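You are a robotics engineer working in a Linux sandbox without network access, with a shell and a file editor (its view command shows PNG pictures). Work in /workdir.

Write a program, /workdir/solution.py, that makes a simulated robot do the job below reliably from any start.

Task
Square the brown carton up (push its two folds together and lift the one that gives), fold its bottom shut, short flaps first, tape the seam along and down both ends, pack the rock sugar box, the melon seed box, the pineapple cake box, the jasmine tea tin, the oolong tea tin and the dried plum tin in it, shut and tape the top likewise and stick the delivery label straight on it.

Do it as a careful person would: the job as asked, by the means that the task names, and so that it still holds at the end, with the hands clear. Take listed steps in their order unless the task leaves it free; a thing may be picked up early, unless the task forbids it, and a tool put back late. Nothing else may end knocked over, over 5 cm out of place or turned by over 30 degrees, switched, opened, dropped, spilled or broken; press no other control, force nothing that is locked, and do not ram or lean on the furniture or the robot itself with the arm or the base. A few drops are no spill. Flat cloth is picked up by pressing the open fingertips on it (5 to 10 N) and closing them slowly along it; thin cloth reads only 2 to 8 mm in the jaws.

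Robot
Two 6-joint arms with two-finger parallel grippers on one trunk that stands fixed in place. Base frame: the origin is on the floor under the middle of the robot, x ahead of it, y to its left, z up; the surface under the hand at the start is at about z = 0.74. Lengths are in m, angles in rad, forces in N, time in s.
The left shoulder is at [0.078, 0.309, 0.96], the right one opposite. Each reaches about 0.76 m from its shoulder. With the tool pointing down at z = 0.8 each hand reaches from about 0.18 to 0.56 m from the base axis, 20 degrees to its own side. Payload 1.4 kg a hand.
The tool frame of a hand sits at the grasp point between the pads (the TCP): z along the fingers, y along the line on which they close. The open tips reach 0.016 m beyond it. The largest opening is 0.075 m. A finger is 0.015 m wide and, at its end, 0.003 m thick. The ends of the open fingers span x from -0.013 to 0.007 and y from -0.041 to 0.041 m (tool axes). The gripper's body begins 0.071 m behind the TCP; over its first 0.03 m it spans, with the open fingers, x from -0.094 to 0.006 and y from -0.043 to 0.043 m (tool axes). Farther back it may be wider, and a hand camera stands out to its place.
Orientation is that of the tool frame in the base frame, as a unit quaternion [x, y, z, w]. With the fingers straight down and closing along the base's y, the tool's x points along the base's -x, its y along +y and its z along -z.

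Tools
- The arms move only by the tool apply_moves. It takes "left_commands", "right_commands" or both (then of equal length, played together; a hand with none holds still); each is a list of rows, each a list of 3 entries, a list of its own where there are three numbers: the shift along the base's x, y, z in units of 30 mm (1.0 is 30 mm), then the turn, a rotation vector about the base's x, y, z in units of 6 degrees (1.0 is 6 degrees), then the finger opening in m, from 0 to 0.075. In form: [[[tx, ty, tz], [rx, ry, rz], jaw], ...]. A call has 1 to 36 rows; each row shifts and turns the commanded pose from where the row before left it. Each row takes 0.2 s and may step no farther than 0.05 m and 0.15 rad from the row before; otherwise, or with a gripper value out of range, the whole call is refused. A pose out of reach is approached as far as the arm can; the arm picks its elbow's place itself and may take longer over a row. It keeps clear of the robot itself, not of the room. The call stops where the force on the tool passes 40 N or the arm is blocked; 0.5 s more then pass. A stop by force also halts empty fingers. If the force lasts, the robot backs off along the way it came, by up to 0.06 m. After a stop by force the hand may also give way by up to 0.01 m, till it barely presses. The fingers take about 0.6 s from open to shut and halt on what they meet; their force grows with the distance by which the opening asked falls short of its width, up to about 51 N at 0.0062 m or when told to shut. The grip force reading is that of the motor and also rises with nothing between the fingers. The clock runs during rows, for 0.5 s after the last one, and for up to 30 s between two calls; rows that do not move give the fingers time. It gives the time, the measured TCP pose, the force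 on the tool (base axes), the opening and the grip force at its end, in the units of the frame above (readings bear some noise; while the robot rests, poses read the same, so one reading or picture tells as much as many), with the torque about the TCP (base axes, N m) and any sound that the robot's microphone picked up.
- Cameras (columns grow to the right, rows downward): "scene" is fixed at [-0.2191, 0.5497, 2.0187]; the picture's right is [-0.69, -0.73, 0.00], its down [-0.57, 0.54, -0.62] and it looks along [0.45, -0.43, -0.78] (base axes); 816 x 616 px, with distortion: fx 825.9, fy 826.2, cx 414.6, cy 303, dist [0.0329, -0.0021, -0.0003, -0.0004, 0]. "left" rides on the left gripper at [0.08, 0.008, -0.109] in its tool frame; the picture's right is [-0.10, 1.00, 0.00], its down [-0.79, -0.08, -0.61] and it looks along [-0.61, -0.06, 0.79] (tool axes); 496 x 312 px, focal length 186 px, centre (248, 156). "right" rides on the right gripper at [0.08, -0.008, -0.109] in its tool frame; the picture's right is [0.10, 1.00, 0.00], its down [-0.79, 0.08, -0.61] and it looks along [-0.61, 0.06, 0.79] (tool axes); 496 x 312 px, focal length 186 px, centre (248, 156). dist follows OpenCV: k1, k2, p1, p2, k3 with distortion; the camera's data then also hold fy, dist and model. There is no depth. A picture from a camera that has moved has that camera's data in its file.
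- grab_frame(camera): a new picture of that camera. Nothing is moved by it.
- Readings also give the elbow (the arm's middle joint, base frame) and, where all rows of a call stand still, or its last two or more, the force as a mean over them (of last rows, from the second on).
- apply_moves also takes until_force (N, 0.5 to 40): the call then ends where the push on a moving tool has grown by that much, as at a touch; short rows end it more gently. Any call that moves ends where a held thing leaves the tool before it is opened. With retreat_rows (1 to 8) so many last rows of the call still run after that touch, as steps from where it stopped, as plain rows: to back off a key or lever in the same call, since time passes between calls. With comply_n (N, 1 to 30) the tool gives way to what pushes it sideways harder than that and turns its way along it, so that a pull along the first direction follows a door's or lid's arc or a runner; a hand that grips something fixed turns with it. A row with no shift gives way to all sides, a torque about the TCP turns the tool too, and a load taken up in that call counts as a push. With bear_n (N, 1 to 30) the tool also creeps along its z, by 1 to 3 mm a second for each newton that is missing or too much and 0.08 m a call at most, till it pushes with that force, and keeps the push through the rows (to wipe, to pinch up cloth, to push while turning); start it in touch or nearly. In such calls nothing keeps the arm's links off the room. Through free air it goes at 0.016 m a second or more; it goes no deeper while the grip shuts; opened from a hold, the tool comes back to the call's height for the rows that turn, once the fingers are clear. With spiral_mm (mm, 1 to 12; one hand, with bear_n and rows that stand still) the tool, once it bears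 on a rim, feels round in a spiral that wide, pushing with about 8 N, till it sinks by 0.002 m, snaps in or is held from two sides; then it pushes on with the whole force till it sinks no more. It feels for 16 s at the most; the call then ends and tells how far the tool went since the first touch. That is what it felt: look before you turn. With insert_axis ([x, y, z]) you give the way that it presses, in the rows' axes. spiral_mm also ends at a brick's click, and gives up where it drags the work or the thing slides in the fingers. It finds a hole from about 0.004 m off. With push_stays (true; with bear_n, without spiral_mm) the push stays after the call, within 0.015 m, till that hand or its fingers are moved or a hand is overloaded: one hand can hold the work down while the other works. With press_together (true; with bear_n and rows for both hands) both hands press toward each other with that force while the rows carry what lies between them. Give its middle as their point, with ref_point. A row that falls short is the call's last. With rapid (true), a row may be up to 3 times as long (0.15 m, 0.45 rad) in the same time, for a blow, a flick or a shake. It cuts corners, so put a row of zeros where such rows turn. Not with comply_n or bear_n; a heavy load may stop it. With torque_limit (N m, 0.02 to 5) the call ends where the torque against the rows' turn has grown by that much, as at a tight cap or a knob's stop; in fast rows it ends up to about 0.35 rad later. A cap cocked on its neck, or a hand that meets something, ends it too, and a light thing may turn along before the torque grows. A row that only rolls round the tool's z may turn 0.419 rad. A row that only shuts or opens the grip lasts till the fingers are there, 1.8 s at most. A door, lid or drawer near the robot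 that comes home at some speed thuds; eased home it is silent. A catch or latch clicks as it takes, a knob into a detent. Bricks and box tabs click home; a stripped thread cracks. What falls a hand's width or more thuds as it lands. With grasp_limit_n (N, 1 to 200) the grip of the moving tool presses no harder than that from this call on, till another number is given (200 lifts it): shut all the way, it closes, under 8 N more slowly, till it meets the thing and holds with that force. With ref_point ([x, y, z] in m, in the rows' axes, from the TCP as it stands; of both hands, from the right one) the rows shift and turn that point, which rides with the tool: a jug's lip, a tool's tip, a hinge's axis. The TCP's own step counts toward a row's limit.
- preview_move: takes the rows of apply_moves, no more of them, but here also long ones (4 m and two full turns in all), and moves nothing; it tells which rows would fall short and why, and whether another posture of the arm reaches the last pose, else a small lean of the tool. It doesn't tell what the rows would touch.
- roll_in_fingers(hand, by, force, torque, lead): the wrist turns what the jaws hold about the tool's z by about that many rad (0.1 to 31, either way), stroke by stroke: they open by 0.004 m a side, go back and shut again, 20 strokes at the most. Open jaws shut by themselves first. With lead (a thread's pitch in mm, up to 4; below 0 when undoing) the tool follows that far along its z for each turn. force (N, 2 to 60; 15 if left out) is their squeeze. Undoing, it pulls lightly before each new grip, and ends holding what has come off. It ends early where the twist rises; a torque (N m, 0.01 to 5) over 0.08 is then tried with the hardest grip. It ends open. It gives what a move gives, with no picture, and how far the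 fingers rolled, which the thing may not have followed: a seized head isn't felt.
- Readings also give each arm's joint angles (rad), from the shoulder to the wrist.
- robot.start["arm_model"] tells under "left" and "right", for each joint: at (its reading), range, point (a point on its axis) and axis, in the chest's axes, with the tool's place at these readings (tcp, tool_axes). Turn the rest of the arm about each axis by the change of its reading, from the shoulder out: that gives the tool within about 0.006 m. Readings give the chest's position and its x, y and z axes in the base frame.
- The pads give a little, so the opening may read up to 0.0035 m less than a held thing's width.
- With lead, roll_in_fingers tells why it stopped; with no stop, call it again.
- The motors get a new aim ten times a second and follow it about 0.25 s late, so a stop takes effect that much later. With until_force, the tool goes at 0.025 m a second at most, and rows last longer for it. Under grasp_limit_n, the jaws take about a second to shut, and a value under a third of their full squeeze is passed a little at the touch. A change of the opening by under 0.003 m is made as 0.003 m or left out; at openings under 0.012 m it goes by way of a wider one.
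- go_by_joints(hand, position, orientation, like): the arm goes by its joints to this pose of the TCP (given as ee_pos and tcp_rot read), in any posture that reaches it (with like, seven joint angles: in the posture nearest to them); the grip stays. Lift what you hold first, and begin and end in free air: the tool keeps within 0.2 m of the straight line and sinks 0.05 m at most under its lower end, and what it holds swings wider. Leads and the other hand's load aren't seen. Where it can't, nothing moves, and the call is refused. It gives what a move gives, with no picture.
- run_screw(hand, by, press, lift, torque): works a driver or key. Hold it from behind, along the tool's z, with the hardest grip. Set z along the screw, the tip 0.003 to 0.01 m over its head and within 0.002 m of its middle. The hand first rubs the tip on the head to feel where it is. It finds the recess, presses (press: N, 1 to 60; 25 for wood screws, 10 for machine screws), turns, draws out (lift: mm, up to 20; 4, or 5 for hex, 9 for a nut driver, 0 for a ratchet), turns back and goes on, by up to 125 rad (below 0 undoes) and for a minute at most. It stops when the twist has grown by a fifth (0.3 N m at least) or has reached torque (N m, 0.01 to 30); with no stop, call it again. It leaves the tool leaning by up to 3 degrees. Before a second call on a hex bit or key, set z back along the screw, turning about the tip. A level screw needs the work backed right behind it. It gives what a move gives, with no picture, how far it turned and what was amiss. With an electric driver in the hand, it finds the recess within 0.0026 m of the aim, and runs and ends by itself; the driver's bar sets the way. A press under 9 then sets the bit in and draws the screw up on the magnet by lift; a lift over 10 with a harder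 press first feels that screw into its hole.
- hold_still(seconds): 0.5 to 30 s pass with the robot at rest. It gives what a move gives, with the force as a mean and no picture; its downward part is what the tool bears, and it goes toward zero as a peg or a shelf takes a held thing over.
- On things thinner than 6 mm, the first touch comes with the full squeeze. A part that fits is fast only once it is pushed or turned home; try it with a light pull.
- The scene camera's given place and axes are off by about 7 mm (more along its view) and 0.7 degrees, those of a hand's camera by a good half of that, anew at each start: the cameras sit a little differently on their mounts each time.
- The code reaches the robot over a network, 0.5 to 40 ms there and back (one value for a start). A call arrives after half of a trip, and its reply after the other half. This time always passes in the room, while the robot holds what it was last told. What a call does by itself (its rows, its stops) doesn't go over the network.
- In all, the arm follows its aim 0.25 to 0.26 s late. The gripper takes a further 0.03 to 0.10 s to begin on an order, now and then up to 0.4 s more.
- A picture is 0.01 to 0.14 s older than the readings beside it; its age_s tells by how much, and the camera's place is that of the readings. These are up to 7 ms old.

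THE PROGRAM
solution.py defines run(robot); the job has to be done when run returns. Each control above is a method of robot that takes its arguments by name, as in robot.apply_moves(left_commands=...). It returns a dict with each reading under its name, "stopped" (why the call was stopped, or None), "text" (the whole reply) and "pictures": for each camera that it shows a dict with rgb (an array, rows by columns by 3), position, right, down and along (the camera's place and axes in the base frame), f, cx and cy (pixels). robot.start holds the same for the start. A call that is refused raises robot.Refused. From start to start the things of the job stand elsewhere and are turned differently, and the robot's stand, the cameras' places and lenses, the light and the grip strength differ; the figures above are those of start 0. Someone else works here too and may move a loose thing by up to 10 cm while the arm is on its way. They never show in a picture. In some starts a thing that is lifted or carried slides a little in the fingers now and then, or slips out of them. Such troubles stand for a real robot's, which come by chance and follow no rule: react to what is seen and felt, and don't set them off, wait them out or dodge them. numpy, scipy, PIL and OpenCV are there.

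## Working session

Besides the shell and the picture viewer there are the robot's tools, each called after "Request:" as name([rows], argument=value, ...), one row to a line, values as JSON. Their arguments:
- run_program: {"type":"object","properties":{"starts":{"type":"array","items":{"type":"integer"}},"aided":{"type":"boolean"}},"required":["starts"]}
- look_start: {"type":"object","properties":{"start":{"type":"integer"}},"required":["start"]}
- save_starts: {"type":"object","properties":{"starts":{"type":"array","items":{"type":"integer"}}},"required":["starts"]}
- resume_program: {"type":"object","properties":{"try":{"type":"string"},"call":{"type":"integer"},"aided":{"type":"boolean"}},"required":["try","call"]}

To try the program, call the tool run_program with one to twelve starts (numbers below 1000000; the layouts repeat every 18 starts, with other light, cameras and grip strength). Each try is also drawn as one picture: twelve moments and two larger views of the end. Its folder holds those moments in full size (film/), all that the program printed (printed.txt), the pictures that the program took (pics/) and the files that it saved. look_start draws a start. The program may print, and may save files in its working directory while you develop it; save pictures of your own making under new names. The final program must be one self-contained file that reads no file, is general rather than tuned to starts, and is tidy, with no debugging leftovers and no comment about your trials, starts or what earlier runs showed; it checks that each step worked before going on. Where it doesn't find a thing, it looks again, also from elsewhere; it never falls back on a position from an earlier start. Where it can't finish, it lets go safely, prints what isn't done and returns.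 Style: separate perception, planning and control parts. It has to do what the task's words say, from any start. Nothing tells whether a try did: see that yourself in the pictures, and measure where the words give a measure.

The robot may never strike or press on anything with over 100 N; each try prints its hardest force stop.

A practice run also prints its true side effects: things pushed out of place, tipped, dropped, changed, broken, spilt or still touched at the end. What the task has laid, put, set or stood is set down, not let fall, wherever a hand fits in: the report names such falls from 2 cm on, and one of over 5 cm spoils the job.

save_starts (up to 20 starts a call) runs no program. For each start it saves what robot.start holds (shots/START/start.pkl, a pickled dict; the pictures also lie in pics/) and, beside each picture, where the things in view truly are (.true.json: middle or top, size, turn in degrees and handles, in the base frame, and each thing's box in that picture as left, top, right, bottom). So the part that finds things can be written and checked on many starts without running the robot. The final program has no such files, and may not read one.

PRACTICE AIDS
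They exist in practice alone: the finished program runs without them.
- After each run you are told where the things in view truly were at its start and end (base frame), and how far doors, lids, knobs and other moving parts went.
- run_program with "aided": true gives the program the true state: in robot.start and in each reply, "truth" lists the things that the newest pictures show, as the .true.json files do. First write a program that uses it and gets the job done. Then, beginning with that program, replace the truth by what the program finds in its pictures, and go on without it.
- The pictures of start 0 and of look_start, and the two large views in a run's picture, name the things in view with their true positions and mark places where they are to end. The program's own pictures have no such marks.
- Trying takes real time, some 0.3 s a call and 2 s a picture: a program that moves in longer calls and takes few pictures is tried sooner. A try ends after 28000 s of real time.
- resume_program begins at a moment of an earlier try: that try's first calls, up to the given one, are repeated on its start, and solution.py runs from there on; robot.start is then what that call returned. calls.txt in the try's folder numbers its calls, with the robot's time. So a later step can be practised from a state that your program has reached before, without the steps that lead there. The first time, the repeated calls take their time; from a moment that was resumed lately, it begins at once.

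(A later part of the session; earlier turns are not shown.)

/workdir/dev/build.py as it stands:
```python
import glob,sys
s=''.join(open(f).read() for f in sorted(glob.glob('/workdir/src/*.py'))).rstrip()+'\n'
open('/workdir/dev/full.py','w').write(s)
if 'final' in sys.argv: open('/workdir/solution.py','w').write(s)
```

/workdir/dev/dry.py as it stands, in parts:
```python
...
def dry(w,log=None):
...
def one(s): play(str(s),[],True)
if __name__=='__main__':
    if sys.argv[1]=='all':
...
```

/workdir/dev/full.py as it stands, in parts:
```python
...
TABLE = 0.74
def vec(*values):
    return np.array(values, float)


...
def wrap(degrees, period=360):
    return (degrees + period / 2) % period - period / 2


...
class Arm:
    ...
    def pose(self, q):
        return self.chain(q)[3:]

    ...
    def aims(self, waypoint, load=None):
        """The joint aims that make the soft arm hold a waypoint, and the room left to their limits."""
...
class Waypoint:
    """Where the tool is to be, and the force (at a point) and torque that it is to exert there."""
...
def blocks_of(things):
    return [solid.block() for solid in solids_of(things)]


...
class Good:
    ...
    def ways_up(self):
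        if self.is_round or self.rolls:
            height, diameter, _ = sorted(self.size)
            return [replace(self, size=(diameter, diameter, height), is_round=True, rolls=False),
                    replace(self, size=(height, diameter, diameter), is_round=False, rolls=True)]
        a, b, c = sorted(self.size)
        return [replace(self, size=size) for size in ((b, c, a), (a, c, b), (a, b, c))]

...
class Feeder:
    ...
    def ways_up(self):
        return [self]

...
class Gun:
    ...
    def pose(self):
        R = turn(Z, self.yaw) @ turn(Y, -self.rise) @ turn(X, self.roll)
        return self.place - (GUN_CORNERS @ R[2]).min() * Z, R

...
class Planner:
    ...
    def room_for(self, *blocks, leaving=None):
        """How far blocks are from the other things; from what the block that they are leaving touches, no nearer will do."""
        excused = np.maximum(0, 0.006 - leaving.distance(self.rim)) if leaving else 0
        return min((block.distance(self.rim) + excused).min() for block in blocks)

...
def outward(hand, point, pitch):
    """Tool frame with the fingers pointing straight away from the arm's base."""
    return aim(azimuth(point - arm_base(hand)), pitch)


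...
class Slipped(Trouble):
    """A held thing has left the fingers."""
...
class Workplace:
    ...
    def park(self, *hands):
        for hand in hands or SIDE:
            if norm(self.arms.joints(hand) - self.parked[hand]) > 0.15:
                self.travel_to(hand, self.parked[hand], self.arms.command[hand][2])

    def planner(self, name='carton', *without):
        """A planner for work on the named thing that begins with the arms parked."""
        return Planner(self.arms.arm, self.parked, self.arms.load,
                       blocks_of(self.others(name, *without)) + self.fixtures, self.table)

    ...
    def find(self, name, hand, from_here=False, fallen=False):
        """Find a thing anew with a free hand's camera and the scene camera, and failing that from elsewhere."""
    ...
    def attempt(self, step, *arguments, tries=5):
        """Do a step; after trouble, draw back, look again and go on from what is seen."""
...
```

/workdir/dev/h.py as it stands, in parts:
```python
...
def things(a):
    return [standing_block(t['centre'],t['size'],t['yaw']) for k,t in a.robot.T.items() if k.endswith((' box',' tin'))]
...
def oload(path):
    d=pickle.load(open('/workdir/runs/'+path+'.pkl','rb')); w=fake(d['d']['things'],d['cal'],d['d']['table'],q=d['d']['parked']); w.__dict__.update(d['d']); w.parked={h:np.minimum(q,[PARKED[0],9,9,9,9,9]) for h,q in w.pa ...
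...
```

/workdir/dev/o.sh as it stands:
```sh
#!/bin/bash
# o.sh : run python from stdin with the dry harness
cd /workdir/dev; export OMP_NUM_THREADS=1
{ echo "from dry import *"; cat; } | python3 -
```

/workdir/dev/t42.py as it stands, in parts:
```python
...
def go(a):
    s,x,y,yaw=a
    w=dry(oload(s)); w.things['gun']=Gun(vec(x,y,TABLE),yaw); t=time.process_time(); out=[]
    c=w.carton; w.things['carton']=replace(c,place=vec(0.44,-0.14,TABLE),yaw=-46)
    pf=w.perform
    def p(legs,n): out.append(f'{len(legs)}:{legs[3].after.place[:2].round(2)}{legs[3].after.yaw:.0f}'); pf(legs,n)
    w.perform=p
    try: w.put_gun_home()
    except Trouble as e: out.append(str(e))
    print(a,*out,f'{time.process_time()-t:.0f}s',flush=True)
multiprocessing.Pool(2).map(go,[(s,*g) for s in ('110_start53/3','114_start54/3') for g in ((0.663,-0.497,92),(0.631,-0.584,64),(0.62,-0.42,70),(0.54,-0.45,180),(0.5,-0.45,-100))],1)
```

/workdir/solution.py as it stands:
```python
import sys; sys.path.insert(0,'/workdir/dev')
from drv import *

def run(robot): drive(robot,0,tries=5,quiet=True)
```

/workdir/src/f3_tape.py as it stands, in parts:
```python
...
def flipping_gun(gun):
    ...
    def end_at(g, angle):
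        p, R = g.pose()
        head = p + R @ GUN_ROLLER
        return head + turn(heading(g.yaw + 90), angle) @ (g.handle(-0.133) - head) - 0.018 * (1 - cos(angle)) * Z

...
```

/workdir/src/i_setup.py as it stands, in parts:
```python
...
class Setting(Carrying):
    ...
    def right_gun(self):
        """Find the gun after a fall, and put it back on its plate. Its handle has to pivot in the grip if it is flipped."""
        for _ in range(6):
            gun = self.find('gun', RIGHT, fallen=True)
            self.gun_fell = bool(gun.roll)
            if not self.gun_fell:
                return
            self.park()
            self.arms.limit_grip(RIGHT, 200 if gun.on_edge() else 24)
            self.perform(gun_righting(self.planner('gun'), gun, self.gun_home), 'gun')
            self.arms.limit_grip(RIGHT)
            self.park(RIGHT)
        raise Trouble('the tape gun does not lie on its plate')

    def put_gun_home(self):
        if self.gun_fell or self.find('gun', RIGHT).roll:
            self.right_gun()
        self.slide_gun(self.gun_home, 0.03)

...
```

```bash
cd /workdir/dev && sed -i 's/200 if gun.on_edge() else 24/FULL_GRIP if gun.on_edge() else 24/' ../src/i_setup.py && python3 build.py && cat > gr.py <<'E'
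"""offline coverage of the gun's righting"""
from dry import *
import multiprocessing
def one(i):
    rng=np.random.default_rng(i); w=dry(oload(f'127_start{(91,92,93,94,95,96,98,42)[i%8]}/{(4,8)[i//8%2]}'))
    w.park()
    for _ in range(200):
        g=replace(w.things['gun'].ways_up()[(1,1,2,3,5,5,0)[i%7]],place=vec(rng.uniform(0.36,0.6),rng.uniform(-0.58,-0.26),TABLE),yaw=rng.uniform(-180,180))
        if w.planner('gun').room_for(*blocks_of([g]))>0.003: break
    w.things['gun']=g; w.gun_fell=True; t=time.process_time(); log=[]; perf=w.perform
    def p(legs,*n):
        perf(legs,*n); x=w.things['gun']; log.append(f'{x.place[0]:.2f},{x.place[1]:.2f},{wrap(x.yaw):.0f}/{x.roll:.0f}'.replace('0.','.'))
    w.perform=p
    try: w.put_gun_home(); r='ok'
    except Trouble as e: r='FAIL '+str(e)
    print(i,f'{g.place[0]:.2f},{g.place[1]:.2f},{g.yaw:.0f}/{g.roll:.0f}/{g.rise:.0f}'.replace('0.','.'),r,len(log),*(log if r!='ok' or len(sys.argv)>3 else []),f'{time.process_time()-t:.0f}s',flush=True)
if __name__=='__main__': multiprocessing.Pool(2).map(one,range(int(sys.argv[1]),int(sys.argv[2])),1)
E
OMP_NUM_THREADS=1 timeout 550 python3 gr.py 0 28 v
```

```text
1 .56,-.45,18/180/0 ok 4 .34,-.47,48/180 .47,-.46,138/0 .44,-.48,138/0 .49,-.62,29/0 22s
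2 .42,-.48,113/90/6 ok 2 .36,-.51,119/0 .46,-.64,30/0 0s
3 .38,-.50,108/-90/21 ok 3 .34,-.52,138/-90 .39,-.46,117/0 .52,-.69,25/0 1s
4 .59,-.42,171/-90/-50 ok 5 .54,-.47,171/-90 .56,-.35,-139/0 .52,-.48,-139/0 .53,-.50,-73/0 .55,-.52,25/0 4s
5 .55,-.32,6/-90/-50 ok 2 .57,-.45,56/0 .49,-.65,13/0 0s
6 .49,-.47,-47/0/0 ok 1 .46,-.66,-16/0 0s
0 .51,-.49,-165/180/0 ok 3 .48,-.48,-165/180 .37,-.42,-75/0 .50,-.56,4/0 42s
7 .41,-.48,134/180/0 ok 4 .34,-.47,44/180 .47,-.47,134/0 .49,-.60,49/0 .49,-.65,13/0 21s
9 .57,-.49,37/90/6 ok 2 .53,-.43,43/0 .49,-.62,29/0 0s
10 .59,-.51,118/-90/21 ok 4 .48,-.48,118/-90 .34,-.47,148/-90 .38,-.41,127/0 .46,-.64,30/0 16s
11 .39,-.42,37/-90/-50 ok 3 .39,-.42,-23/-90 .34,-.54,27/0 .52,-.69,25/0 1s
12 .42,-.28,-112/-90/-50 ok 4 .44,-.42,-142/-90 .36,-.32,-92/0 .50,-.46,-10/0 .55,-.52,25/0 1s
13 .42,-.56,161/0/0 ok 3 .40,-.52,161/0 .44,-.47,101/0 .49,-.65,13/0 3s
8 .55,-.30,-39/180/0 FAIL no way to move the tape gun 0 41s
14 .56,-.46,73/180/0 ok 4 .34,-.37,73/180 .45,-.31,163/0 .46,-.56,38/0 .46,-.66,-16/0 16s
16 .50,-.44,-146/90/6 ok 4 .39,-.37,124/90 .33,-.41,130/0 .45,-.52,42/0 .50,-.56,4/0 10s
17 .56,-.53,21/-90/21 ok 3 .54,-.52,-9/-90 .53,-.59,-30/0 .49,-.62,29/0 0s
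18 .46,-.35,-79/-90/-50 ok 3 .33,-.37,-29/0 .44,-.52,-29/0 .46,-.64,30/0 1s
19 .37,-.48,79/-90/-50 ok 5 .39,-.47,139/-90 .47,-.38,-171/0 .44,-.40,-171/0 .49,-.55,74/0 .52,-.69,25/0 7s
20 .43,-.43,-136/0/0 ok 3 .48,-.48,-136/0 .51,-.50,-72/0 .55,-.52,25/0 4s
15 .53,-.32,-56/180/0 FAIL no way to move the tape gun 0 42s
22 .45,-.52,-148/180/0 ok 3 .44,-.52,-178/180 .35,-.43,-88/0 .46,-.66,-16/0 2s
21 .55,-.39,76/180/0 ok 5 .34,-.47,46/180 .47,-.47,136/0 .44,-.48,136/0 .47,-.60,49/0 .49,-.65,13/0 28s
24 .44,-.45,27/-90/21 ok 3 .44,-.47,-3/-90 .44,-.54,-24/0 .50,-.56,4/0 1s
25 .40,-.58,-102/-90/-50 ok 3 .39,-.52,-162/-90 .35,-.40,-112/0 .49,-.62,29/0 1s
26 .48,-.50,-156/-90/-50 ok 3 .43,-.39,-106/0 .40,-.44,-106/0 .46,-.64,30/0 1s
27 .53,-.48,-136/0/0 ok 2 .52,-.51,-72/0 .52,-.69,25/0 0s
23 .53,-.37,-134/90/6 ok 5 .52,-.44,-134/90 .51,-.52,-75/90 .49,-.52,-45/90 .54,-.47,-39/0 .49,-.65,13/0 23s
```

```bash
cd /workdir && dev/o.sh <<'E'
w=dry(oload('127_start93/4')); w.park(); a=w.arms.arm[RIGHT]
for z in (1.03,):
  for pitch in (90,80,70,60,50):
    print(z,pitch,[round(a.aims(Waypoint(vec(x,-0.45,z),outward(RIGHT,vec(x,-0.45,z),pitch)),None)[1],2) for x in np.arange(0.25,0.65,0.05)])
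E
```

```text
1.03 90 [np.float64(-0.04), np.float64(-0.07), np.float64(-0.15), np.float64(-0.35), np.float64(-0.45), -0.71, -1.12, -1.55]
1.03 80 [np.float64(0.12), np.float64(0.12), np.float64(0.08), np.float64(-0.0), np.float64(-0.3), -0.38, -0.78, -1.2]
1.03 70 [np.float64(0.29), np.float64(0.31), np.float64(0.31), np.float64(0.27), np.float64(0.18), np.float64(-0.14), -0.41, -0.81]
1.03 60 [np.float64(0.45), np.float64(0.5), np.float64(0.53), np.float64(0.53), np.float64(0.49), 0.37, -0.01, -0.41]
1.03 50 [np.float64(0.62), np.float64(0.7), np.float64(0.75), np.float64(0.78), np.float64(0.77), np.float64(0.73), 0.41, 0.02]
```

```bash
cd /workdir/dev && sed -i 's/g.handle(-0.133) - head/g.handle(-0.1) - head/' ../src/f3_tape.py && python3 build.py && sed -i 's/(1,1,2,3,5,5,0)\[i%7\]/(1,1,2,3,5,5,0)[i%7 if i<100 else 0]/' gr.py && OMP_NUM_THREADS=1 timeout 550 python3 gr.py 100 112 v
```

```text
101 .59,-.46,103/180/0 ok 3 .39,-.47,73/180 .40,-.47,118/0 .49,-.65,13/0 17s
102 .40,-.39,117/180/0 ok 4 .39,-.42,87/180 .40,-.42,132/0 .44,-.59,28/0 .46,-.66,-16/0 3s
103 .44,-.51,-114/180/0 ok 3 .39,-.47,-144/180 .38,-.46,-99/0 .49,-.65,13/0 6s
104 .56,-.36,-102/180/0 ok 3 .34,-.47,-132/180 .33,-.47,-87/0 .50,-.56,4/0 32s
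105 .48,-.45,-106/180/0 ok 3 .39,-.47,-136/180 .38,-.46,-91/0 .49,-.62,29/0 10s
100 .56,-.39,-76/180/0 ok 6 .56,-.44,-76/180 .34,-.52,44/180 .47,-.52,134/0 .48,-.44,134/0 .53,-.50,57/0 .55,-.52,25/0 95s
106 .44,-.52,-64/180/0 ok 4 .34,-.47,26/180 .46,-.51,116/0 .46,-.55,56/0 .46,-.64,30/0 29s
107 .52,-.43,1/180/0 ok 3 .39,-.47,31/180 .40,-.48,76/0 .52,-.69,25/0 14s
108 .57,-.38,-138/180/0 ok 4 .56,-.44,-138/180 .39,-.42,-168/180 .38,-.41,-123/0 .55,-.52,25/0 59s
109 .44,-.39,-110/180/0 ok 4 .48,-.52,-110/180 .44,-.42,-140/180 .43,-.41,-95/0 .49,-.65,13/0 55s
110 .58,-.42,77/180/0 ok 4 .39,-.47,77/180 .40,-.47,122/0 .44,-.61,25/0 .46,-.66,-16/0 10s
111 .40,-.53,2/180/0 ok 5 .34,-.52,32/180 .47,-.55,122/0 .44,-.52,122/0 .48,-.56,46/0 .49,-.65,13/0 7s
```

```bash
cd /workdir/dev && sed -n 60,143p ../src/g_control.py; cat go.sh; sed -n 1,16p h.py
```

```text
        return replace(Waypoint(*self.pose(hand), self.command[hand][2]), **changes)

    def picture(self, camera):
        reply = self.robot.grab_frame(camera=camera)
        self.reply = {**self.reply, **reply}
        return reply['pictures'][camera]

    def heard(self, sound):
        """Whether this sound came since the last time of asking."""
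        found = any(sound in line for line in self.sounds)
        self.sounds = [line for line in self.sounds if sound not in line]
        return found

    # ---- rows

    def _call(self, method, **arguments):
        try:
            self.reply = getattr(self.robot, method)(**arguments)
        except self.robot.Refused as refusal:
            raise Trouble(f'move refused: {refusal}') from None
        self.sounds += [line for line in self.reply['text'].split('\n') if 'heard' in line]
        return self.reply

    def _play(self, paths):
        """Send commanded poses (p, R, jaw), one a row; the shorter path waits at its end."""
        length = max(map(len, paths.values()))
        paths = {hand: path + path[-1:] * (length - len(path)) for hand, path in paths.items()}
        for first in range(0, length, 36):
            commands = {}
            for hand, path in paths.items():
                part = [self.command[hand]] + path[first:first + 36]
                commands[hand + '_commands'] = [
                    [((b[0] - a[0]) / 0.03).tolist(), (np.degrees(to_rotvec(b[1] @ a[1].T)) / 6).tolist(),
                     float(np.clip(b[2], 0, OPEN))] for a, b in zip(part, part[1:])]
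            reply = self._call('apply_moves', **commands)
            for hand, path in paths.items():
                self.command[hand] = path[min(first + 36, length) - 1]
            if reply['stopped']:
                self.command = {hand: (*self.read_pose(hand), self.command[hand][2]) for hand in SIDE}
                why = reply['stopped'].split(';')[0]
                raise (Slipped if 'left the tool' in why else Blocked if 'was blocked' in why else Trouble)(why)
            if 'out of reach' in reply['text']:
                for hand in paths:
                    self._restart(hand)
                raise FellShort('a pose is out of reach')

    def _restart(self, hand):
        """Make the commanded pose the present one."""
        self.command[hand] = (*self.read_pose(hand), self.command[hand][2])
        with contextlib.suppress(Trouble):
            self._call('go_by_joints', hand=hand, position=self.reply[hand + '_ee_pos'],
                       orientation=self.reply[hand + '_tcp_rot'], like=self.reply[hand + '_joint angles'])

    def _command_for(self, hand, waypoint):
        q, room = self.arm[hand].aims(waypoint, self.load[hand])
        if room < -0.08:
            raise Trouble(f'a pose is out of reach of the {hand} arm')
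        return (*ideal_pose(hand, np.clip(q, LEAST_AIMS, JOINT_MAX - 0.01)), waypoint.jaw)

    @staticmethod
    def _rows_needed(a, b, speed):
        return max(norm(b[0] - a[0]) / min(0.2 * speed, 0.045),
                   norm(to_rotvec(b[1] @ a[1].T)) / min(0.8 * speed, 0.135))

    # ---- moves

    def follow(self, speed=0.1, rows=1, **chains):
        """Take one hand, or both in step, along straight lines through their waypoints."""
        last = dict(self.command)
        paths = {hand: [] for hand in chains}
        for i in range(max(map(len, chains.values()))):
            goals = {hand: self._command_for(hand, chain[min(i, len(chain) - 1)]) for hand, chain in chains.items()}
            count = max(rows, *(math.ceil(self._rows_needed(last[hand], goals[hand], speed)) for hand in chains))
            for hand, (p, R, jaw) in goals.items():
                p0, R0, jaw0 = last[hand]
                w = to_rotvec(R @ R0.T)
                paths[hand] += [(p0 + (p - p0) * t, from_rotvec(w * t) @ R0, jaw)
                                for t in np.arange(1, count + 1) / count]
                last[hand] = (p, R, jaw)
        self._play(paths)

    def go(self, hand, *waypoints, speed=0.1, rows=1):
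        self.follow(speed, rows, **{hand: waypoints})

#!/bin/bash
# go.sh "python args of drive"  -> writes solution.py
cd /workdir; python3 dev/build.py
cat > solution.py <<F
import sys; sys.path.insert(0,'/workdir/dev')
from drv import *
$2
def run(robot): drive(robot,$1)
F
python3 -c "import solution"
"""experiment harness on top of full.py"""
import sys,pickle,time
sys.path.insert(0,'/workdir/dev')
from full import *
import full
np.set_printoptions(precision=3,suppress=True,linewidth=170)
class Rec:
    def __init__(s,robot,n=0,truth=None):
        s._r=robot; s.n=n; s.start=robot.start; s.Refused=robot.Refused; s.T=truth or {}; s._note(robot.start)
    def _note(s,r):
        for t in r.get('truth',[]): s.T[t['name']]=t
    def __getattr__(s,k):
        f=getattr(s._r,k)
        def g(**a):
            s.n+=1; r=f(**a); s._note(r); return r
        return g
```

```bash
cd /workdir/dev && cat >> xj.py <<'E'

def drops(w,a):
    """drop the gun on its way to the carton, several times"""
    import os
    s=int(os.getcwd().split('start')[-1]); rng=np.random.default_rng(s); left=[0.95,0.75,0.55,0.99]; rng.shuffle(left); left=left[:3]
    play=a._play
    def g():
        t=a.robot.T['red tape gun']; return f"true {np.round(np.array(t['centre'])*1e3).astype(int)} y{t['yaw']:.0f} t{t['tilt']} hz{t['handles'][0][2]:.3f}"
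    def p(paths):
        path=paths.get(RIGHT,[])
        if w.gun_taken and len(path)>25 and len(paths)==1 and left:
            k=int(left.pop()*len(path)); last=path[k-1]
            try: play({RIGHT:path[:k]+[(last[0],last[1],0.06)]*4+[last]*4})
            except Trouble as e: print('G   drop:',e)
            print('G dropped at',k,'of',len(path),'call',a.robot.n); raise Slipped('dropped')
        play(paths)
    a._play=p; find=w.find
    def f(n,*x,**k):
        r=find(n,*x,**k)
        if n=='gun' and w.gun_fell: print(f'G  saw {np.round(r.pose()[0]*1e3).astype(int)} y{wrap(r.yaw):.0f} roll {r.roll:.0f} rise {r.rise:.0f} |',g(),'call',a.robot.n)
        return r
    w.find=f
    try: w.attempt(w.tape,tries=7)
    finally: del w.find; del a._play
E
./go.sh "['survey','square_up','stand_up','fold_short_flaps',drops],tries=4,quiet=True" "from xj import *"
```

```text
(no output)
```

Request:
run_program(starts=[101,102,103,104,105,106,107,108], aided=true)

```text
start 101: the program ran to its end; ended at 938 s after 396 calls; force stops 0; side effects: none; picture: runs/128_start101/film.png
truly, at the start (base frame, m): brown carton middle [0.386, -0.183, 0.742], turned -104.0 degrees; rock sugar box middle [0.285, 0.217, 0.758], turned 1.0 degrees; brown carton inside top [0.343, -0.172, 0.818], turned -104.0 degrees; melon seed box middle [0.474, 0.027, 0.759], turned 14.0 degrees; pineapple cake box middle [0.512, 0.194, 0.755], turned -158.0 degrees; jasmine tea tin middle [0.353, 0.089, 0.76], turned 28.0 degrees; oolong tea tin middle [0.66, 0.014, 0.76], turned -2.0 degrees; dried plum tin middle [0.558, 0.087, 0.757], turned -28.0 degrees; delivery label middle [0.579, -0.09, 0.815], turned -90.0 degrees; brown carton left bottom flap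 middle [0.312, -0.128, 0.748], turned to 0.0 degrees (shut 90.0, open 0.0); brown carton front bottom flap middle [0.3, -0.161, 0.742], turned to 0.0 degrees (shut 90.0, open 0.0); brown carton left wall middle [0.395, -0.149, 0.748], turned to 2.0 degrees (shut 90.0, open 0.0); brown carton back bottom flap middle [0.264, -0.307, 0.751], turned to 0.0 degrees (shut 90.0, open 0.0); brown carton back wall middle [0.35, -0.328, 0.751], turned to 178.0 degrees (shut 90.0, open 0.0); brown carton left top flap middle [0.477, -0.169, 0.748], turned to 0.0 degrees (shut 90.0, open 0.0); brown carton front top flap middle [0.472, -0.204, 0.742], turned to 0.0 degrees (shut 90.0, open 0.0)
truly, at the end (base frame, m): brown carton middle [0.366, -0.205, 0.866], turned -46.0 degrees; rock sugar box middle [0.285, 0.217, 0.758], turned 1.0 degrees; brown carton inside top [0.42, -0.151, 0.911], turned -46.0 degrees; melon seed box middle [0.293, 0.131, 0.759], turned 0.0 degrees; pineapple cake box middle [0.512, 0.194, 0.755], turned -158.0 degrees; jasmine tea tin middle [0.353, 0.089, 0.76], turned 28.0 degrees; oolong tea tin middle [0.66, 0.014, 0.76], turned -2.0 degrees; dried plum tin middle [0.558, 0.087, 0.757], turned -28.0 degrees; delivery label middle [0.579, -0.09, 0.815], turned -90.0 degrees; red tape gun middle [0.384, -0.543, 0.769], turned 18.0 degrees; brown carton front bottom flap middle [0.393, -0.178, 0.917], turned to 90.3 degrees (shut 90.0, open 0.0); brown carton right bottom flap middle [0.472, -0.204, 0.913], turned to 90.0 degrees (shut 90.0, open 0.0); long post middle [0.369, -0.771, 0.827], turned 90.0 degrees
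truly, parts that move: brown carton left bottom flap turns from 90 (shut) to 0 (open) degrees: 0 at the start, 0 to 154.3 on the way, 92.3 at the end; brown carton front bottom flap turns from 90 (shut) to 0 (open) degrees: 0 at the start, -2.5 to 90.4 on the way, 90.3 at the end; brown carton left wall turns from 90 (shut) to 0 (open) degrees: 2 at the start, 2 to 135 on the way, 89.9 at the end; brown carton back bottom flap turns from 90 (shut) to 0 (open) degrees: 0 at the start, 0 to 90.3 on the way, 90.2 at the end; brown carton back wall turns from 90 (shut) to 0 (open) degrees: 178 at the start, 45 to 178 on the way, 90.1 at the end; brown carton left top flap turns from 90 (shut) to 0 (open) degrees: 0 at the start, 0 to 0 on the way, 0 at the end; brown carton front top flap turns from 90 (shut) to 0 (open) degrees: 0 at the start, -2.7 to 0.7 on the way, 0.7 at the end; brown carton back top flap turns from 90 (shut) to 0 (open) degrees: 0 at the start, 0 to 1.5 on the way, 0.4 at the end
DONE recovered at [263, 305, 310]

start 102: the program ran to its end; ended at 814 s after 343 calls; force stops 0; side effects: none; picture: runs/128_start102/film.png
truly, at the start (base frame, m): rock sugar box middle [0.392, 0.276, 0.758], turned 57.0 degrees; brown carton inside top [0.455, -0.052, 0.818], turned -85.0 degrees; melon seed box middle [0.502, 0.233, 0.759], turned 36.0 degrees; pineapple cake box middle [0.499, 0.132, 0.755], turned -41.0 degrees; jasmine tea tin middle [0.632, 0.176, 0.76], turned -52.0 degrees; oolong tea tin middle [0.77, 0.181, 0.76], turned 44.0 degrees; dried plum tin middle [0.687, 0.261, 0.757], turned -84.0 degrees; delivery label middle [0.74, 0.023, 0.815], turned -88.0 degrees; brown carton left bottom flap middle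 [0.412, -0.02, 0.748], turned to 0.0 degrees (shut 90.0, open 0.0); brown carton front bottom flap middle [0.411, -0.055, 0.742], turned to 0.0 degrees (shut 90.0, open 0.0); brown carton back bottom flap middle [0.423, -0.205, 0.751], turned to 0.0 degrees (shut 90.0, open 0.0); brown carton left wall middle [0.497, -0.013, 0.748], turned to 2.0 degrees (shut 90.0, open 0.0); brown carton back wall middle [0.512, -0.198, 0.751], turned to 178.0 degrees (shut 90.0, open 0.0); brown carton left top flap middle [0.582, -0.006, 0.748], turned to 0.0 degrees (shut 90.0, open 0.0); brown carton front top flap middle [0.588, -0.041, 0.742], turned to 0.0 degrees (shut 90.0, open 0.0); brown carton back top flap middle [0.6, -0.191, 0.751], turned to 0.0 degrees (shut 90.0, open 0.0)
truly, at the end (base frame, m): brown carton middle [0.384, -0.186, 0.866], turned -45.0 degrees; rock sugar box middle [0.392, 0.276, 0.758], turned 57.0 degrees; brown carton inside top [0.439, -0.132, 0.911], turned -45.0 degrees; melon seed box middle [0.502, 0.233, 0.759], turned 36.0 degrees; pineapple cake box middle [0.499, 0.132, 0.755], turned -41.0 degrees; jasmine tea tin middle [0.632, 0.176, 0.76], turned -52.0 degrees; oolong tea tin middle [0.77, 0.181, 0.76], turned 44.0 degrees; dried plum tin middle [0.687, 0.261, 0.757], turned -84.0 degrees; delivery label middle [0.74, 0.023, 0.815], turned -88.0 degrees; brown carton front bottom flap middle [0.404, -0.166, 0.943], turned to 46.7 degrees (shut 90.0, open 0.0); brown carton right bottom flap middle [0.49, -0.184, 0.913], turned to 90.9 degrees (shut 90.0, open 0.0); brown carton right wall middle [0.517, -0.211, 0.866], turned to 90.0 degrees (shut 90.0, open 0.0); brown carton left bottom flap middle [0.387, -0.079, 0.913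], turned to 90.0 degrees (shut 90.0, open 0.0); brown carton back bottom flap middle [0.474, -0.097, 0.944], turned to 45.6 degrees (shut 90.0, open 0.0)
truly, parts that move: brown carton left bottom flap turns from 90 (shut) to 0 (open) degrees: 0 at the start, 0 to 150.5 on the way, 90 at the end; brown carton front bottom flap turns from 90 (shut) to 0 (open) degrees: 0 at the start, -2.4 to 80.3 on the way, 46.7 at the end; brown carton back bottom flap turns from 90 (shut) to 0 (open) degrees: 0 at the start, 0 to 78.7 on the way, 45.6 at the end; brown carton left wall turns from 90 (shut) to 0 (open) degrees: 2 at the start, 2 to 135 on the way, 90 at the end; brown carton back wall turns from 90 (shut) to 0 (open) degrees: 178 at the start, 45 to 178 on the way, 90 at the end; brown carton left top flap turns from 90 (shut) to 0 (open) degrees: 0 at the start, 0 to 0 on the way, 0 at the end; brown carton front top flap turns from 90 (shut) to 0 (open) degrees: 0 at the start, -3.1 to 0 on the way, -0.2 at the end; brown carton back top flap turns from 90 (shut) to 0 (open) degrees: 0 at the start, 0 to 1.7 on the way, 1.7 at the end
TROUBLE in drops no way to move the tape gun | by_roll:2161 < gun_toward:2163 < gun_righting:2177 < right_gun:3187 < put_gun_home:3194 < tape:3250 call 343 recovered at [262, 283, 295, 307, 319, 331]

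start 103: the program ran to its end; ended at 1905 s after 568 calls; force stops 0; side effects: none; picture: runs/128_start103/film.png
truly, at the start (base frame, m): brown carton middle [0.419, -0.168, 0.742], turned -73.0 degrees; rock sugar box middle [0.283, 0.184, 0.758], turned 61.0 degrees; brown carton inside top [0.376, -0.181, 0.818], turned -73.0 degrees; melon seed box middle [0.382, 0.164, 0.759], turned 44.0 degrees; pineapple cake box middle [0.508, 0.206, 0.755], turned -53.0 degrees; jasmine tea tin middle [0.289, 0.022, 0.76], turned -49.0 degrees; oolong tea tin middle [0.515, 0.065, 0.76], turned 126.0 degrees; dried plum tin middle [0.636, 0.137, 0.757], turned 70.0 degrees; delivery label middle [0.672, -0.091, 0.815], turned -119.0 degrees; brown carton left bottom flap middle [0.328, -0.159, 0.748], turned to 0.0 degrees (shut 90.0, open 0.0); brown carton front bottom flap middle [0.334, -0.194, 0.742], turned to 0.0 degrees (shut 90.0, open 0.0); brown carton left wall middle [0.409, -0.135, 0.748], turned to 2.0 degrees (shut 90.0, open 0.0); brown carton back bottom flap middle [0.377, -0.337, 0.751], turned to 0.0 degrees (shut 90.0, open 0.0); brown carton back wall middle [0.462, -0.312, 0.751], turned to 178.0 degrees (shut 90.0, open 0.0); brown carton left top flap middle [0.49, -0.11, 0.748], turned to 0.0 degrees (shut 90.0, open 0.0); brown carton front top flap middle [0.504, -0.143, 0.742], turned to 0.0 degrees (shut 90.0, open 0.0)
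truly, at the end (base frame, m): brown carton middle [0.387, -0.189, 0.866], turned -45.0 degrees; brown carton inside top [0.441, -0.134, 0.911], turned -45.0 degrees; melon seed box middle [0.382, 0.164, 0.759], turned 44.0 degrees; pineapple cake box middle [0.508, 0.206, 0.755], turned -53.0 degrees; jasmine tea tin middle [0.411, 0.236, 0.76], turned 2.0 degrees; oolong tea tin middle [0.515, 0.065, 0.76], turned 126.0 degrees; dried plum tin middle [0.636, 0.137, 0.757], turned 70.0 degrees; delivery label middle [0.672, -0.091, 0.815], turned -119.0 degrees; brown carton left wall middle [0.362, -0.056, 0.866], turned to 89.5 degrees (shut 90.0, open 0.0); brown carton left top flap middle [0.362, -0.056, 0.782], turned to 0.0 degrees (shut 90.0, open 0.0); brown carton left bottom flap middle [0.389, -0.083, 0.912], turned to 92.3 degrees (shut 90.0, open 0.0); brown carton back wall middle [0.496, -0.08, 0.866], turned to 90.5 degrees (shut 90.0, open 0.0); brown carton back top flap middle [0.496, -0.081, 0.778], turned to 0.8 degrees (shut 90.0, open 0.0); brown carton back bottom flap middle [0.477, -0.1, 0.944], turned to 45.8 degrees (shut 90.0, open 0.0); brown carton front bottom flap middle [0.407, -0.169, 0.943], turned to 46.5 degrees (shut 90.0, open 0.0); brown carton front top flap middle [0.387, -0.189, 0.778], turned to 0.4 degrees (shut 90.0, open 0.0)
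truly, parts that move: brown carton left bottom flap turns from 90 (shut) to 0 (open) degrees: 0 at the start, 0 to 153.8 on the way, 92.3 at the end; brown carton front bottom flap turns from 90 (shut) to 0 (open) degrees: 0 at the start, -2.7 to 80 on the way, 46.5 at the end; brown carton left wall turns from 90 (shut) to 0 (open) degrees: 2 at the start, 2 to 96.7 on the way, 89.5 at the end; brown carton back bottom flap turns from 90 (shut) to 0 (open) degrees: 0 at the start, 0 to 79.9 on the way, 45.8 at the end; brown carton back wall turns from 90 (shut) to 0 (open) degrees: 178 at the start, 45 to 178 on the way, 90.5 at the end; brown carton left top flap turns from 90 (shut) to 0 (open) degrees: 0 at the start, 0 to 0 on the way, 0 at the end; brown carton front top flap turns from 90 (shut) to 0 (open) degrees: 0 at the start, -2.4 to 0.9 on the way, 0.4 at the end; brown carton back top flap turns from 90 (shut) to 0 (open) degrees: 0 at the start, 0 to 1.6 on the way, 0.8 at the end
TROUBLE in drops the gun is not to be seen | find:2873 < right_gun:3181 < put_gun_home:3194 < tape:3250 call 568 recovered at [284, 372, 412, 452, 492, 532]

start 104: the program ran to its end; ended at 1922 s after 557 calls; force stops 0; side effects: none; picture: runs/128_start104/film.png
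truly, at the start (base frame, m): brown carton middle [0.352, -0.226, 0.742], turned -92.0 degrees; rock sugar box middle [0.257, 0.132, 0.758], turned 43.0 degrees; brown carton inside top [0.308, -0.225, 0.818], turned -92.0 degrees; melon seed box middle [0.364, 0.091, 0.759], turned -55.0 degrees; pineapple cake box middle [0.57, 0.122, 0.755], turned -83.0 degrees; jasmine tea tin middle [0.325, -0.048, 0.76], turned 120.0 degrees; oolong tea tin middle [0.435, 0.001, 0.76], turned 0.0 degrees; dried plum tin middle [0.481, 0.082, 0.757], turned 122.0 degrees; delivery label middle [0.587, -0.086, 0.815], turned -90.0 degrees; brown carton left wall middle [0.354, -0.191, 0.748], turned to 2.0 degrees (shut 90.0, open 0.0); brown carton left bottom flap middle [0.269, -0.188, 0.748], turned to 0.0 degrees (shut 90.0, open 0.0); brown carton front bottom flap middle [0.264, -0.223, 0.742], turned to 0.0 degrees (shut 90.0, open 0.0); brown carton left top flap middle [0.439, -0.194, 0.748], turned to 0.0 degrees (shut 90.0, open 0.0); brown carton front top flap middle [0.441, -0.23, 0.742], turned to 0.0 degrees (shut 90.0, open 0.0); brown carton back wall middle [0.347, -0.376, 0.751], turned to 178.0 degrees (shut 90.0, open 0.0); brown carton back bottom flap middle [0.258, -0.373, 0.751], turned to 0.0 degrees (shut 90.0, open 0.0)
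truly, at the end (base frame, m): brown carton middle [0.337, -0.174, 0.866], turned -42.0 degrees; rock sugar box middle [0.257, 0.132, 0.758], turned 43.0 degrees; pineapple cake box middle [0.57, 0.122, 0.755], turned -83.0 degrees; oolong tea tin middle [0.469, 0.178, 0.76], turned 38.0 degrees; delivery label middle [0.587, -0.086, 0.815], turned -90.0 degrees; label feeder middle [0.613, -0.086, 0.777], turned -90.0 degrees; brown carton back wall middle [0.439, -0.06, 0.866], turned to 90.1 degrees (shut 90.0, open 0.0); brown carton back bottom flap middle [0.421, -0.08, 0.944], turned to 45.3 degrees (shut 90.0, open 0.0); brown carton right bottom flap middle [0.443, -0.166, 0.916], turned to 86.6 degrees (shut 90.0, open 0.0); brown carton right wall middle [0.472, -0.191, 0.866], turned to 89.9 degrees (shut 90.0, open 0.0); brown carton back top flap middle [0.439, -0.06, 0.778], turned to 0.6 degrees (shut 90.0, open 0.0); brown carton right top flap middle [0.471, -0.191, 0.782], turned to 1.0 degrees (shut 90.0, open 0.0); brown carton front bottom flap middle [0.355, -0.154, 0.943], turned to 46.4 degrees (shut 90.0, open 0.0); brown carton left bottom flap middle [0.333, -0.068, 0.911], turned to 93.8 degrees (shut 90.0, open 0.0); brown carton front top flap middle [0.337, -0.174, 0.778], turned to 0.7 degrees (shut 90.0, open 0.0); carton leaflet middle [0.718, -0.384, 0.873], turned -81.0 degrees
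truly, parts that move: brown carton left wall turns from 90 (shut) to 0 (open) degrees: 2 at the start, 2 to 135 on the way, 89.9 at the end; brown carton left bottom flap turns from 90 (shut) to 0 (open) degrees: 0 at the start, 0 to 156.8 on the way, 93.8 at the end; brown carton front bottom flap turns from 90 (shut) to 0 (open) degrees: 0 at the start, -2.2 to 80 on the way, 46.4 at the end; brown carton left top flap turns from 90 (shut) to 0 (open) degrees: 0 at the start, 0 to 0 on the way, 0 at the end; brown carton front top flap turns from 90 (shut) to 0 (open) degrees: 0 at the start, -0.9 to 1 on the way, 0.7 at the end; brown carton back wall turns from 90 (shut) to 0 (open) degrees: 178 at the start, 45 to 178 on the way, 90.1 at the end; brown carton back bottom flap turns from 90 (shut) to 0 (open) degrees: 0 at the start, -0.2 to 79.9 on the way, 45.3 at the end; brown carton right bottom flap turns from 90 (shut) to 0 (open) degrees: -0 at the start, -0 to 137.9 on the way, 86.6 at the end
TROUBLE in drops the gun is not to be seen | find:2873 < right_gun:3181 < put_gun_home:3194 < tape:3250 call 557 recovered at [293, 337, 381, 425, 469, 513]

start 105: the program ran to its end; ended at 1947 s after 546 calls; force stops 0; side effects: none; picture: runs/128_start105/film.png
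truly, at the start (base frame, m): brown carton middle [0.382, -0.215, 0.742], turned -75.0 degrees; rock sugar box middle [0.395, 0.12, 0.758], turned -60.0 degrees; brown carton inside top [0.339, -0.226, 0.818], turned -75.0 degrees; melon seed box middle [0.454, -0.004, 0.759], turned 178.0 degrees; pineapple cake box middle [0.618, 0.006, 0.755], turned 69.0 degrees; jasmine tea tin middle [0.359, 0.032, 0.76], turned 62.0 degrees; oolong tea tin middle [0.622, 0.103, 0.76], turned 25.0 degrees; dried plum tin middle [0.531, 0.141, 0.757], turned 54.0 degrees; delivery label middle [0.617, -0.142, 0.815], turned -89.0 degrees; brown carton left bottom flap middle [0.291, -0.202, 0.748], turned to 0.0 degrees (shut 90.0, open 0.0); brown carton front bottom flap middle [0.296, -0.237, 0.742], turned to 0.0 degrees (shut 90.0, open 0.0); brown carton left wall middle [0.373, -0.181, 0.748], turned to 2.0 degrees (shut 90.0, open 0.0); brown carton back bottom flap middle [0.335, -0.382, 0.751], turned to 0.0 degrees (shut 90.0, open 0.0); brown carton back wall middle [0.42, -0.36, 0.751], turned to 178.0 degrees (shut 90.0, open 0.0); brown carton left top flap middle [0.456, -0.159, 0.748], turned to 0.0 degrees (shut 90.0, open 0.0); brown carton front top flap middle [0.468, -0.192, 0.742], turned to 0.0 degrees (shut 90.0, open 0.0)
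truly, at the end (base frame, m): brown carton middle [0.313, -0.143, 0.866], turned -50.0 degrees; rock sugar box middle [0.395, 0.12, 0.758], turned -60.0 degrees; brown carton inside top [0.372, -0.093, 0.911], turned -50.0 degrees; melon seed box middle [0.308, 0.139, 0.759], turned 180.0 degrees; pineapple cake box middle [0.618, 0.006, 0.755], turned 69.0 degrees; jasmine tea tin middle [0.458, 0.18, 0.76], turned 104.0 degrees; dried plum tin middle [0.531, 0.141, 0.757], turned 54.0 degrees; delivery label middle [0.617, -0.142, 0.815], turned -89.0 degrees; brown carton back wall middle [0.432, -0.045, 0.866], turned to 91.0 degrees (shut 90.0, open 0.0); brown carton back bottom flap middle [0.411, -0.063, 0.943], turned to 46.7 degrees (shut 90.0, open 0.0); brown carton back top flap middle [0.432, -0.045, 0.778], turned to 0.6 degrees (shut 90.0, open 0.0); label feeder middle [0.643, -0.141, 0.777], turned -89.0 degrees; brown carton right bottom flap middle [0.421, -0.15, 0.913], turned to 90.0 degrees (shut 90.0, open 0.0); brown carton right wall middle [0.445, -0.179, 0.866], turned to 89.0 degrees (shut 90.0, open 0.0); brown carton left bottom flap middle [0.325, -0.038, 0.912], turned to 92.2 degrees (shut 90.0, open 0.0); brown carton right top flap middle [0.445, -0.179, 0.782], turned to 1.2 degrees (shut 90.0, open 0.0)
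truly, parts that move: brown carton left bottom flap turns from 90 (shut) to 0 (open) degrees: 0 at the start, 0 to 154.3 on the way, 92.2 at the end; brown carton front bottom flap turns from 90 (shut) to 0 (open) degrees: 0 at the start, -2.3 to 80.5 on the way, 46.7 at the end; brown carton left wall turns from 90 (shut) to 0 (open) degrees: 2 at the start, 2 to 135 on the way, 89 at the end; brown carton back bottom flap turns from 90 (shut) to 0 (open) degrees: 0 at the start, 0 to 80.6 on the way, 46.7 at the end; brown carton back wall turns from 90 (shut) to 0 (open) degrees: 178 at the start, 45 to 178 on the way, 91 at the end; brown carton left top flap turns from 90 (shut) to 0 (open) degrees: 0 at the start, 0 to 0 on the way, 0 at the end; brown carton front top flap turns from 90 (shut) to 0 (open) degrees: 0 at the start, -1.6 to 0.3 on the way, 0.1 at the end; brown carton back top flap turns from 90 (shut) to 0 (open) degrees: 0 at the start, 0 to 1 on the way, 0.6 at the end
TROUBLE in drops the gun is not to be seen | find:2873 < right_gun:3181 < put_gun_home:3194 < tape:3250 call 546 recovered at [306, 346, 386, 426, 466, 506]

start 106: the program ran to its end; ended at 1898 s after 593 calls; force stops 0; side effects: none; picture: runs/128_start106/film.png
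truly, at the start (base frame, m): brown carton middle [0.444, -0.236, 0.742], turned -83.0 degrees; rock sugar box middle [0.477, 0.015, 0.758], turned 127.0 degrees; brown carton inside top [0.4, -0.241, 0.818], turned -83.0 degrees; melon seed box middle [0.41, -0.072, 0.759], turned -105.0 degrees; pineapple cake box middle [0.575, 0.01, 0.755], turned 156.0 degrees; jasmine tea tin middle [0.295, -0.06, 0.76], turned -51.0 degrees; oolong tea tin middle [0.276, 0.056, 0.76], turned -64.0 degrees; dried plum tin middle [0.65, -0.099, 0.757], turned -105.0 degrees; delivery label middle [0.628, -0.212, 0.815], turned -98.0 degrees; brown carton front bottom flap middle [0.356, -0.246, 0.742], turned to 0.0 degrees (shut 90.0, open 0.0); brown carton left bottom flap middle [0.356, -0.211, 0.748], turned to 0.0 degrees (shut 90.0, open 0.0); brown carton back bottom flap middle [0.373, -0.395, 0.751], turned to 0.0 degrees (shut 90.0, open 0.0); brown carton left wall middle [0.44, -0.201, 0.748], turned to 2.0 degrees (shut 90.0, open 0.0); brown carton back wall middle [0.462, -0.384, 0.751], turned to 178.0 degrees (shut 90.0, open 0.0); brown carton front top flap middle [0.533, -0.225, 0.742], turned to 0.0 degrees (shut 90.0, open 0.0); brown carton left top flap middle [0.525, -0.191, 0.748], turned to 0.0 degrees (shut 90.0, open 0.0)
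truly, at the end (base frame, m): brown carton middle [0.389, -0.188, 0.866], turned -41.0 degrees; rock sugar box middle [0.546, 0.123, 0.758], turned -180.0 degrees; brown carton inside top [0.439, -0.13, 0.911], turned -41.0 degrees; melon seed box middle [0.322, 0.121, 0.759], turned -150.0 degrees; pineapple cake box middle [0.575, 0.01, 0.755], turned 156.0 degrees; jasmine tea tin middle [0.396, 0.119, 0.76], turned -97.0 degrees; oolong tea tin middle [0.471, 0.122, 0.76], turned -15.0 degrees; dried plum tin middle [0.65, -0.099, 0.757], turned -105.0 degrees; delivery label middle [0.628, -0.212, 0.815], turned -98.0 degrees; brown carton back wall middle [0.489, -0.071, 0.866], turned to 90.1 degrees (shut 90.0, open 0.0); brown carton back bottom flap middle [0.472, -0.092, 0.944], turned to 45.6 degrees (shut 90.0, open 0.0); brown carton back top flap middle [0.489, -0.072, 0.778], turned to 0.8 degrees (shut 90.0, open 0.0); brown carton right bottom flap middle [0.495, -0.178, 0.916], turned to 86.5 degrees (shut 90.0, open 0.0); brown carton right wall middle [0.524, -0.203, 0.866], turned to 89.9 degrees (shut 90.0, open 0.0); label feeder middle [0.653, -0.216, 0.777], turned -98.0 degrees; brown carton right top flap middle [0.523, -0.202, 0.782], turned to 1.5 degrees (shut 90.0, open 0.0)
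truly, parts that move: brown carton front bottom flap turns from 90 (shut) to 0 (open) degrees: 0 at the start, -2.8 to 79.1 on the way, 45.7 at the end; brown carton left bottom flap turns from 90 (shut) to 0 (open) degrees: 0 at the start, 0 to 156.9 on the way, 94.1 at the end; brown carton back bottom flap turns from 90 (shut) to 0 (open) degrees: 0 at the start, -0.2 to 79.9 on the way, 45.6 at the end; brown carton left wall turns from 90 (shut) to 0 (open) degrees: 2 at the start, 2 to 135 on the way, 89.9 at the end; brown carton back wall turns from 90 (shut) to 0 (open) degrees: 178 at the start, 45 to 178 on the way, 90.1 at the end; brown carton front top flap turns from 90 (shut) to 0 (open) degrees: 0 at the start, -2.5 to 0.3 on the way, 0.2 at the end; brown carton left top flap turns from 90 (shut) to 0 (open) degrees: 0 at the start, 0 to 0 on the way, 0 at the end; brown carton back top flap turns from 90 (shut) to 0 (open) degrees: 0 at the start, 0 to 1.7 on the way, 0.8 at the end
TROUBLE in drops the gun is not to be seen | find:2873 < right_gun:3181 < put_gun_home:3194 < tape:3250 call 593 recovered at [338, 393, 433, 473, 513, 553]

start 107: the program ran to its end; ended at 1148 s after 495 calls; force stops 0; side effects: none; picture: runs/128_start107/film.png
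truly, at the start (base frame, m): rock sugar box middle [0.574, 0.239, 0.758], turned 177.0 degrees; brown carton inside top [0.392, -0.149, 0.818], turned -93.0 degrees; melon seed box middle [0.525, 0.013, 0.759], turned 143.0 degrees; pineapple cake box middle [0.418, 0.005, 0.755], turned 82.0 degrees; jasmine tea tin middle [0.275, 0.031, 0.76], turned 61.0 degrees; oolong tea tin middle [0.649, 0.185, 0.76], turned 34.0 degrees; dried plum tin middle [0.502, 0.15, 0.757], turned 132.0 degrees; delivery label middle [0.629, -0.04, 0.815], turned -90.0 degrees; brown carton back bottom flap middle [0.341, -0.297, 0.751], turned to 0.0 degrees (shut 90.0, open 0.0); brown carton front bottom flap middle [0.348, -0.147, 0.742], turned to 0.0 degrees (shut 90.0, open 0.0); brown carton left bottom flap middle [0.354, -0.112, 0.748], turned to 0.0 degrees (shut 90.0, open 0.0); brown carton back wall middle [0.43, -0.301, 0.751], turned to 178.0 degrees (shut 90.0, open 0.0); brown carton left wall middle [0.438, -0.116, 0.748], turned to 2.0 degrees (shut 90.0, open 0.0); brown carton back top flap middle [0.518, -0.305, 0.751], turned to 0.0 degrees (shut 90.0, open 0.0); brown carton front top flap middle [0.526, -0.155, 0.742], turned to 0.0 degrees (shut 90.0, open 0.0); brown carton left top flap middle [0.523, -0.12, 0.748], turned to 0.0 degrees (shut 90.0, open 0.0)
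truly, at the end (base frame, m): brown carton middle [0.38, -0.191, 0.866], turned -46.0 degrees; rock sugar box middle [0.574, 0.239, 0.758], turned 177.0 degrees; brown carton inside top [0.436, -0.138, 0.911], turned -46.0 degrees; melon seed box middle [0.525, 0.013, 0.759], turned 143.0 degrees; pineapple cake box middle [0.38, 0.111, 0.755], turned 30.0 degrees; jasmine tea tin middle [0.396, 0.19, 0.76], turned 112.0 degrees; oolong tea tin middle [0.649, 0.185, 0.76], turned 34.0 degrees; dried plum tin middle [0.502, 0.15, 0.757], turned 132.0 degrees; delivery label middle [0.629, -0.04, 0.815], turned -90.0 degrees; long post middle [0.419, -0.721, 0.827], turned 90.0 degrees
truly, parts that move: brown carton back bottom flap turns from 90 (shut) to 0 (open) degrees: 0 at the start, 0 to 90.3 on the way, 90.3 at the end; brown carton front bottom flap turns from 90 (shut) to 0 (open) degrees: 0 at the start, -2.9 to 90.3 on the way, 90.2 at the end; brown carton left bottom flap turns from 90 (shut) to 0 (open) degrees: 0 at the start, 0 to 156.3 on the way, 93.7 at the end; brown carton back wall turns from 90 (shut) to 0 (open) degrees: 178 at the start, 45 to 178 on the way, 90.1 at the end; brown carton left wall turns from 90 (shut) to 0 (open) degrees: 2 at the start, 2 to 135 on the way, 89.9 at the end; brown carton back top flap turns from 90 (shut) to 0 (open) degrees: 0 at the start, 0 to 1.5 on the way, 1.5 at the end; brown carton front top flap turns from 90 (shut) to 0 (open) degrees: 0 at the start, -0.9 to 0.9 on the way, 0.9 at the end; brown carton left top flap turns from 90 (shut) to 0 (open) degrees: 0 at the start, 0 to 0 on the way, 0 at the end
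DONE recovered at [302, 403, 407]

start 108: the program ran to its end; ended at 779 s after 381 calls; force stops 0; side effects: none; picture: runs/128_start108/film.png
truly, at the start (base frame, m): brown carton middle [0.411, -0.158, 0.742], turned -86.0 degrees; rock sugar box middle [0.603, 0.145, 0.758], turned 8.0 degrees; brown carton inside top [0.367, -0.162, 0.818], turned -86.0 degrees; melon seed box middle [0.45, 0.15, 0.759], turned 157.0 degrees; pineapple cake box middle [0.66, -0.007, 0.755], turned -118.0 degrees; jasmine tea tin middle [0.34, 0.171, 0.76], turned -101.0 degrees; oolong tea tin middle [0.47, 0.046, 0.76], turned 104.0 degrees; dried plum tin middle [0.544, 0.015, 0.757], turned -81.0 degrees; delivery label middle [0.629, -0.14, 0.815], turned -90.0 degrees; brown carton back bottom flap middle [0.333, -0.314, 0.751], turned to 0.0 degrees (shut 90.0, open 0.0); brown carton front bottom flap middle [0.322, -0.165, 0.742], turned to 0.0 degrees (shut 90.0, open 0.0); brown carton left bottom flap middle [0.324, -0.129, 0.748], turned to 0.0 degrees (shut 90.0, open 0.0); brown carton back wall middle [0.422, -0.308, 0.751], turned to 178.0 degrees (shut 90.0, open 0.0); brown carton left wall middle [0.408, -0.123, 0.748], turned to 2.0 degrees (shut 90.0, open 0.0); brown carton back top flap middle [0.511, -0.301, 0.751], turned to 0.0 degrees (shut 90.0, open 0.0); brown carton front top flap middle [0.5, -0.152, 0.742], turned to 0.0 degrees (shut 90.0, open 0.0)
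truly, at the end (base frame, m): brown carton middle [0.368, -0.188, 0.866], turned -46.0 degrees; rock sugar box middle [0.603, 0.145, 0.758], turned 8.0 degrees; brown carton inside top [0.422, -0.134, 0.911], turned -46.0 degrees; melon seed box middle [0.45, 0.15, 0.759], turned 157.0 degrees; pineapple cake box middle [0.66, -0.007, 0.755], turned -118.0 degrees; jasmine tea tin middle [0.34, 0.171, 0.76], turned -101.0 degrees; oolong tea tin middle [0.366, 0.1, 0.76], turned 136.0 degrees; dried plum tin middle [0.544, 0.015, 0.757], turned -81.0 degrees; delivery label middle [0.629, -0.14, 0.815], turned -90.0 degrees; long post middle [0.419, -0.821, 0.827], turned 90.0 degrees; copper valve needle middle [0.369, -0.869, 0.805], turned 90.0 degrees; red tape gun middle [0.433, -0.603, 0.769], turned 5.0 degrees; long post middle [0.469, -0.821, 0.827], turned 90.0 degrees; short post middle [0.419, -0.869, 0.791], turned 90.0 degrees; post block middle [0.444, -0.845, 0.755], turned -90.0 degrees; long post middle [0.519, -0.821, 0.827], turned 90.0 degrees
truly, parts that move: brown carton back bottom flap turns from 90 (shut) to 0 (open) degrees: 0 at the start, -0.5 to 79.8 on the way, 45.1 at the end; brown carton front bottom flap turns from 90 (shut) to 0 (open) degrees: 0 at the start, -3.6 to 80.5 on the way, 46.4 at the end; brown carton left bottom flap turns from 90 (shut) to 0 (open) degrees: 0 at the start, 0 to 151.7 on the way, 90.8 at the end; brown carton back wall turns from 90 (shut) to 0 (open) degrees: 178 at the start, 45 to 178 on the way, 90.1 at the end; brown carton left wall turns from 90 (shut) to 0 (open) degrees: 2 at the start, 2 to 135 on the way, 89.9 at the end; brown carton back top flap turns from 90 (shut) to 0 (open) degrees: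 0 at the start, 0 to 1.5 on the way, 1.1 at the end; brown carton front top flap turns from 90 (shut) to 0 (open) degrees: 0 at the start, -1.4 to 0.7 on the way, 0.7 at the end; brown carton left top flap turns from 90 (shut) to 0 (open) degrees: 0 at the start, 0 to 0 on the way, 0 at the end
TROUBLE in drops no way to take the tape gun | gun_staging:2190 < take_gun:3198 < tape:3254 call 381 recovered at [166, 303, 316, 329, 342, 355, 368]
```

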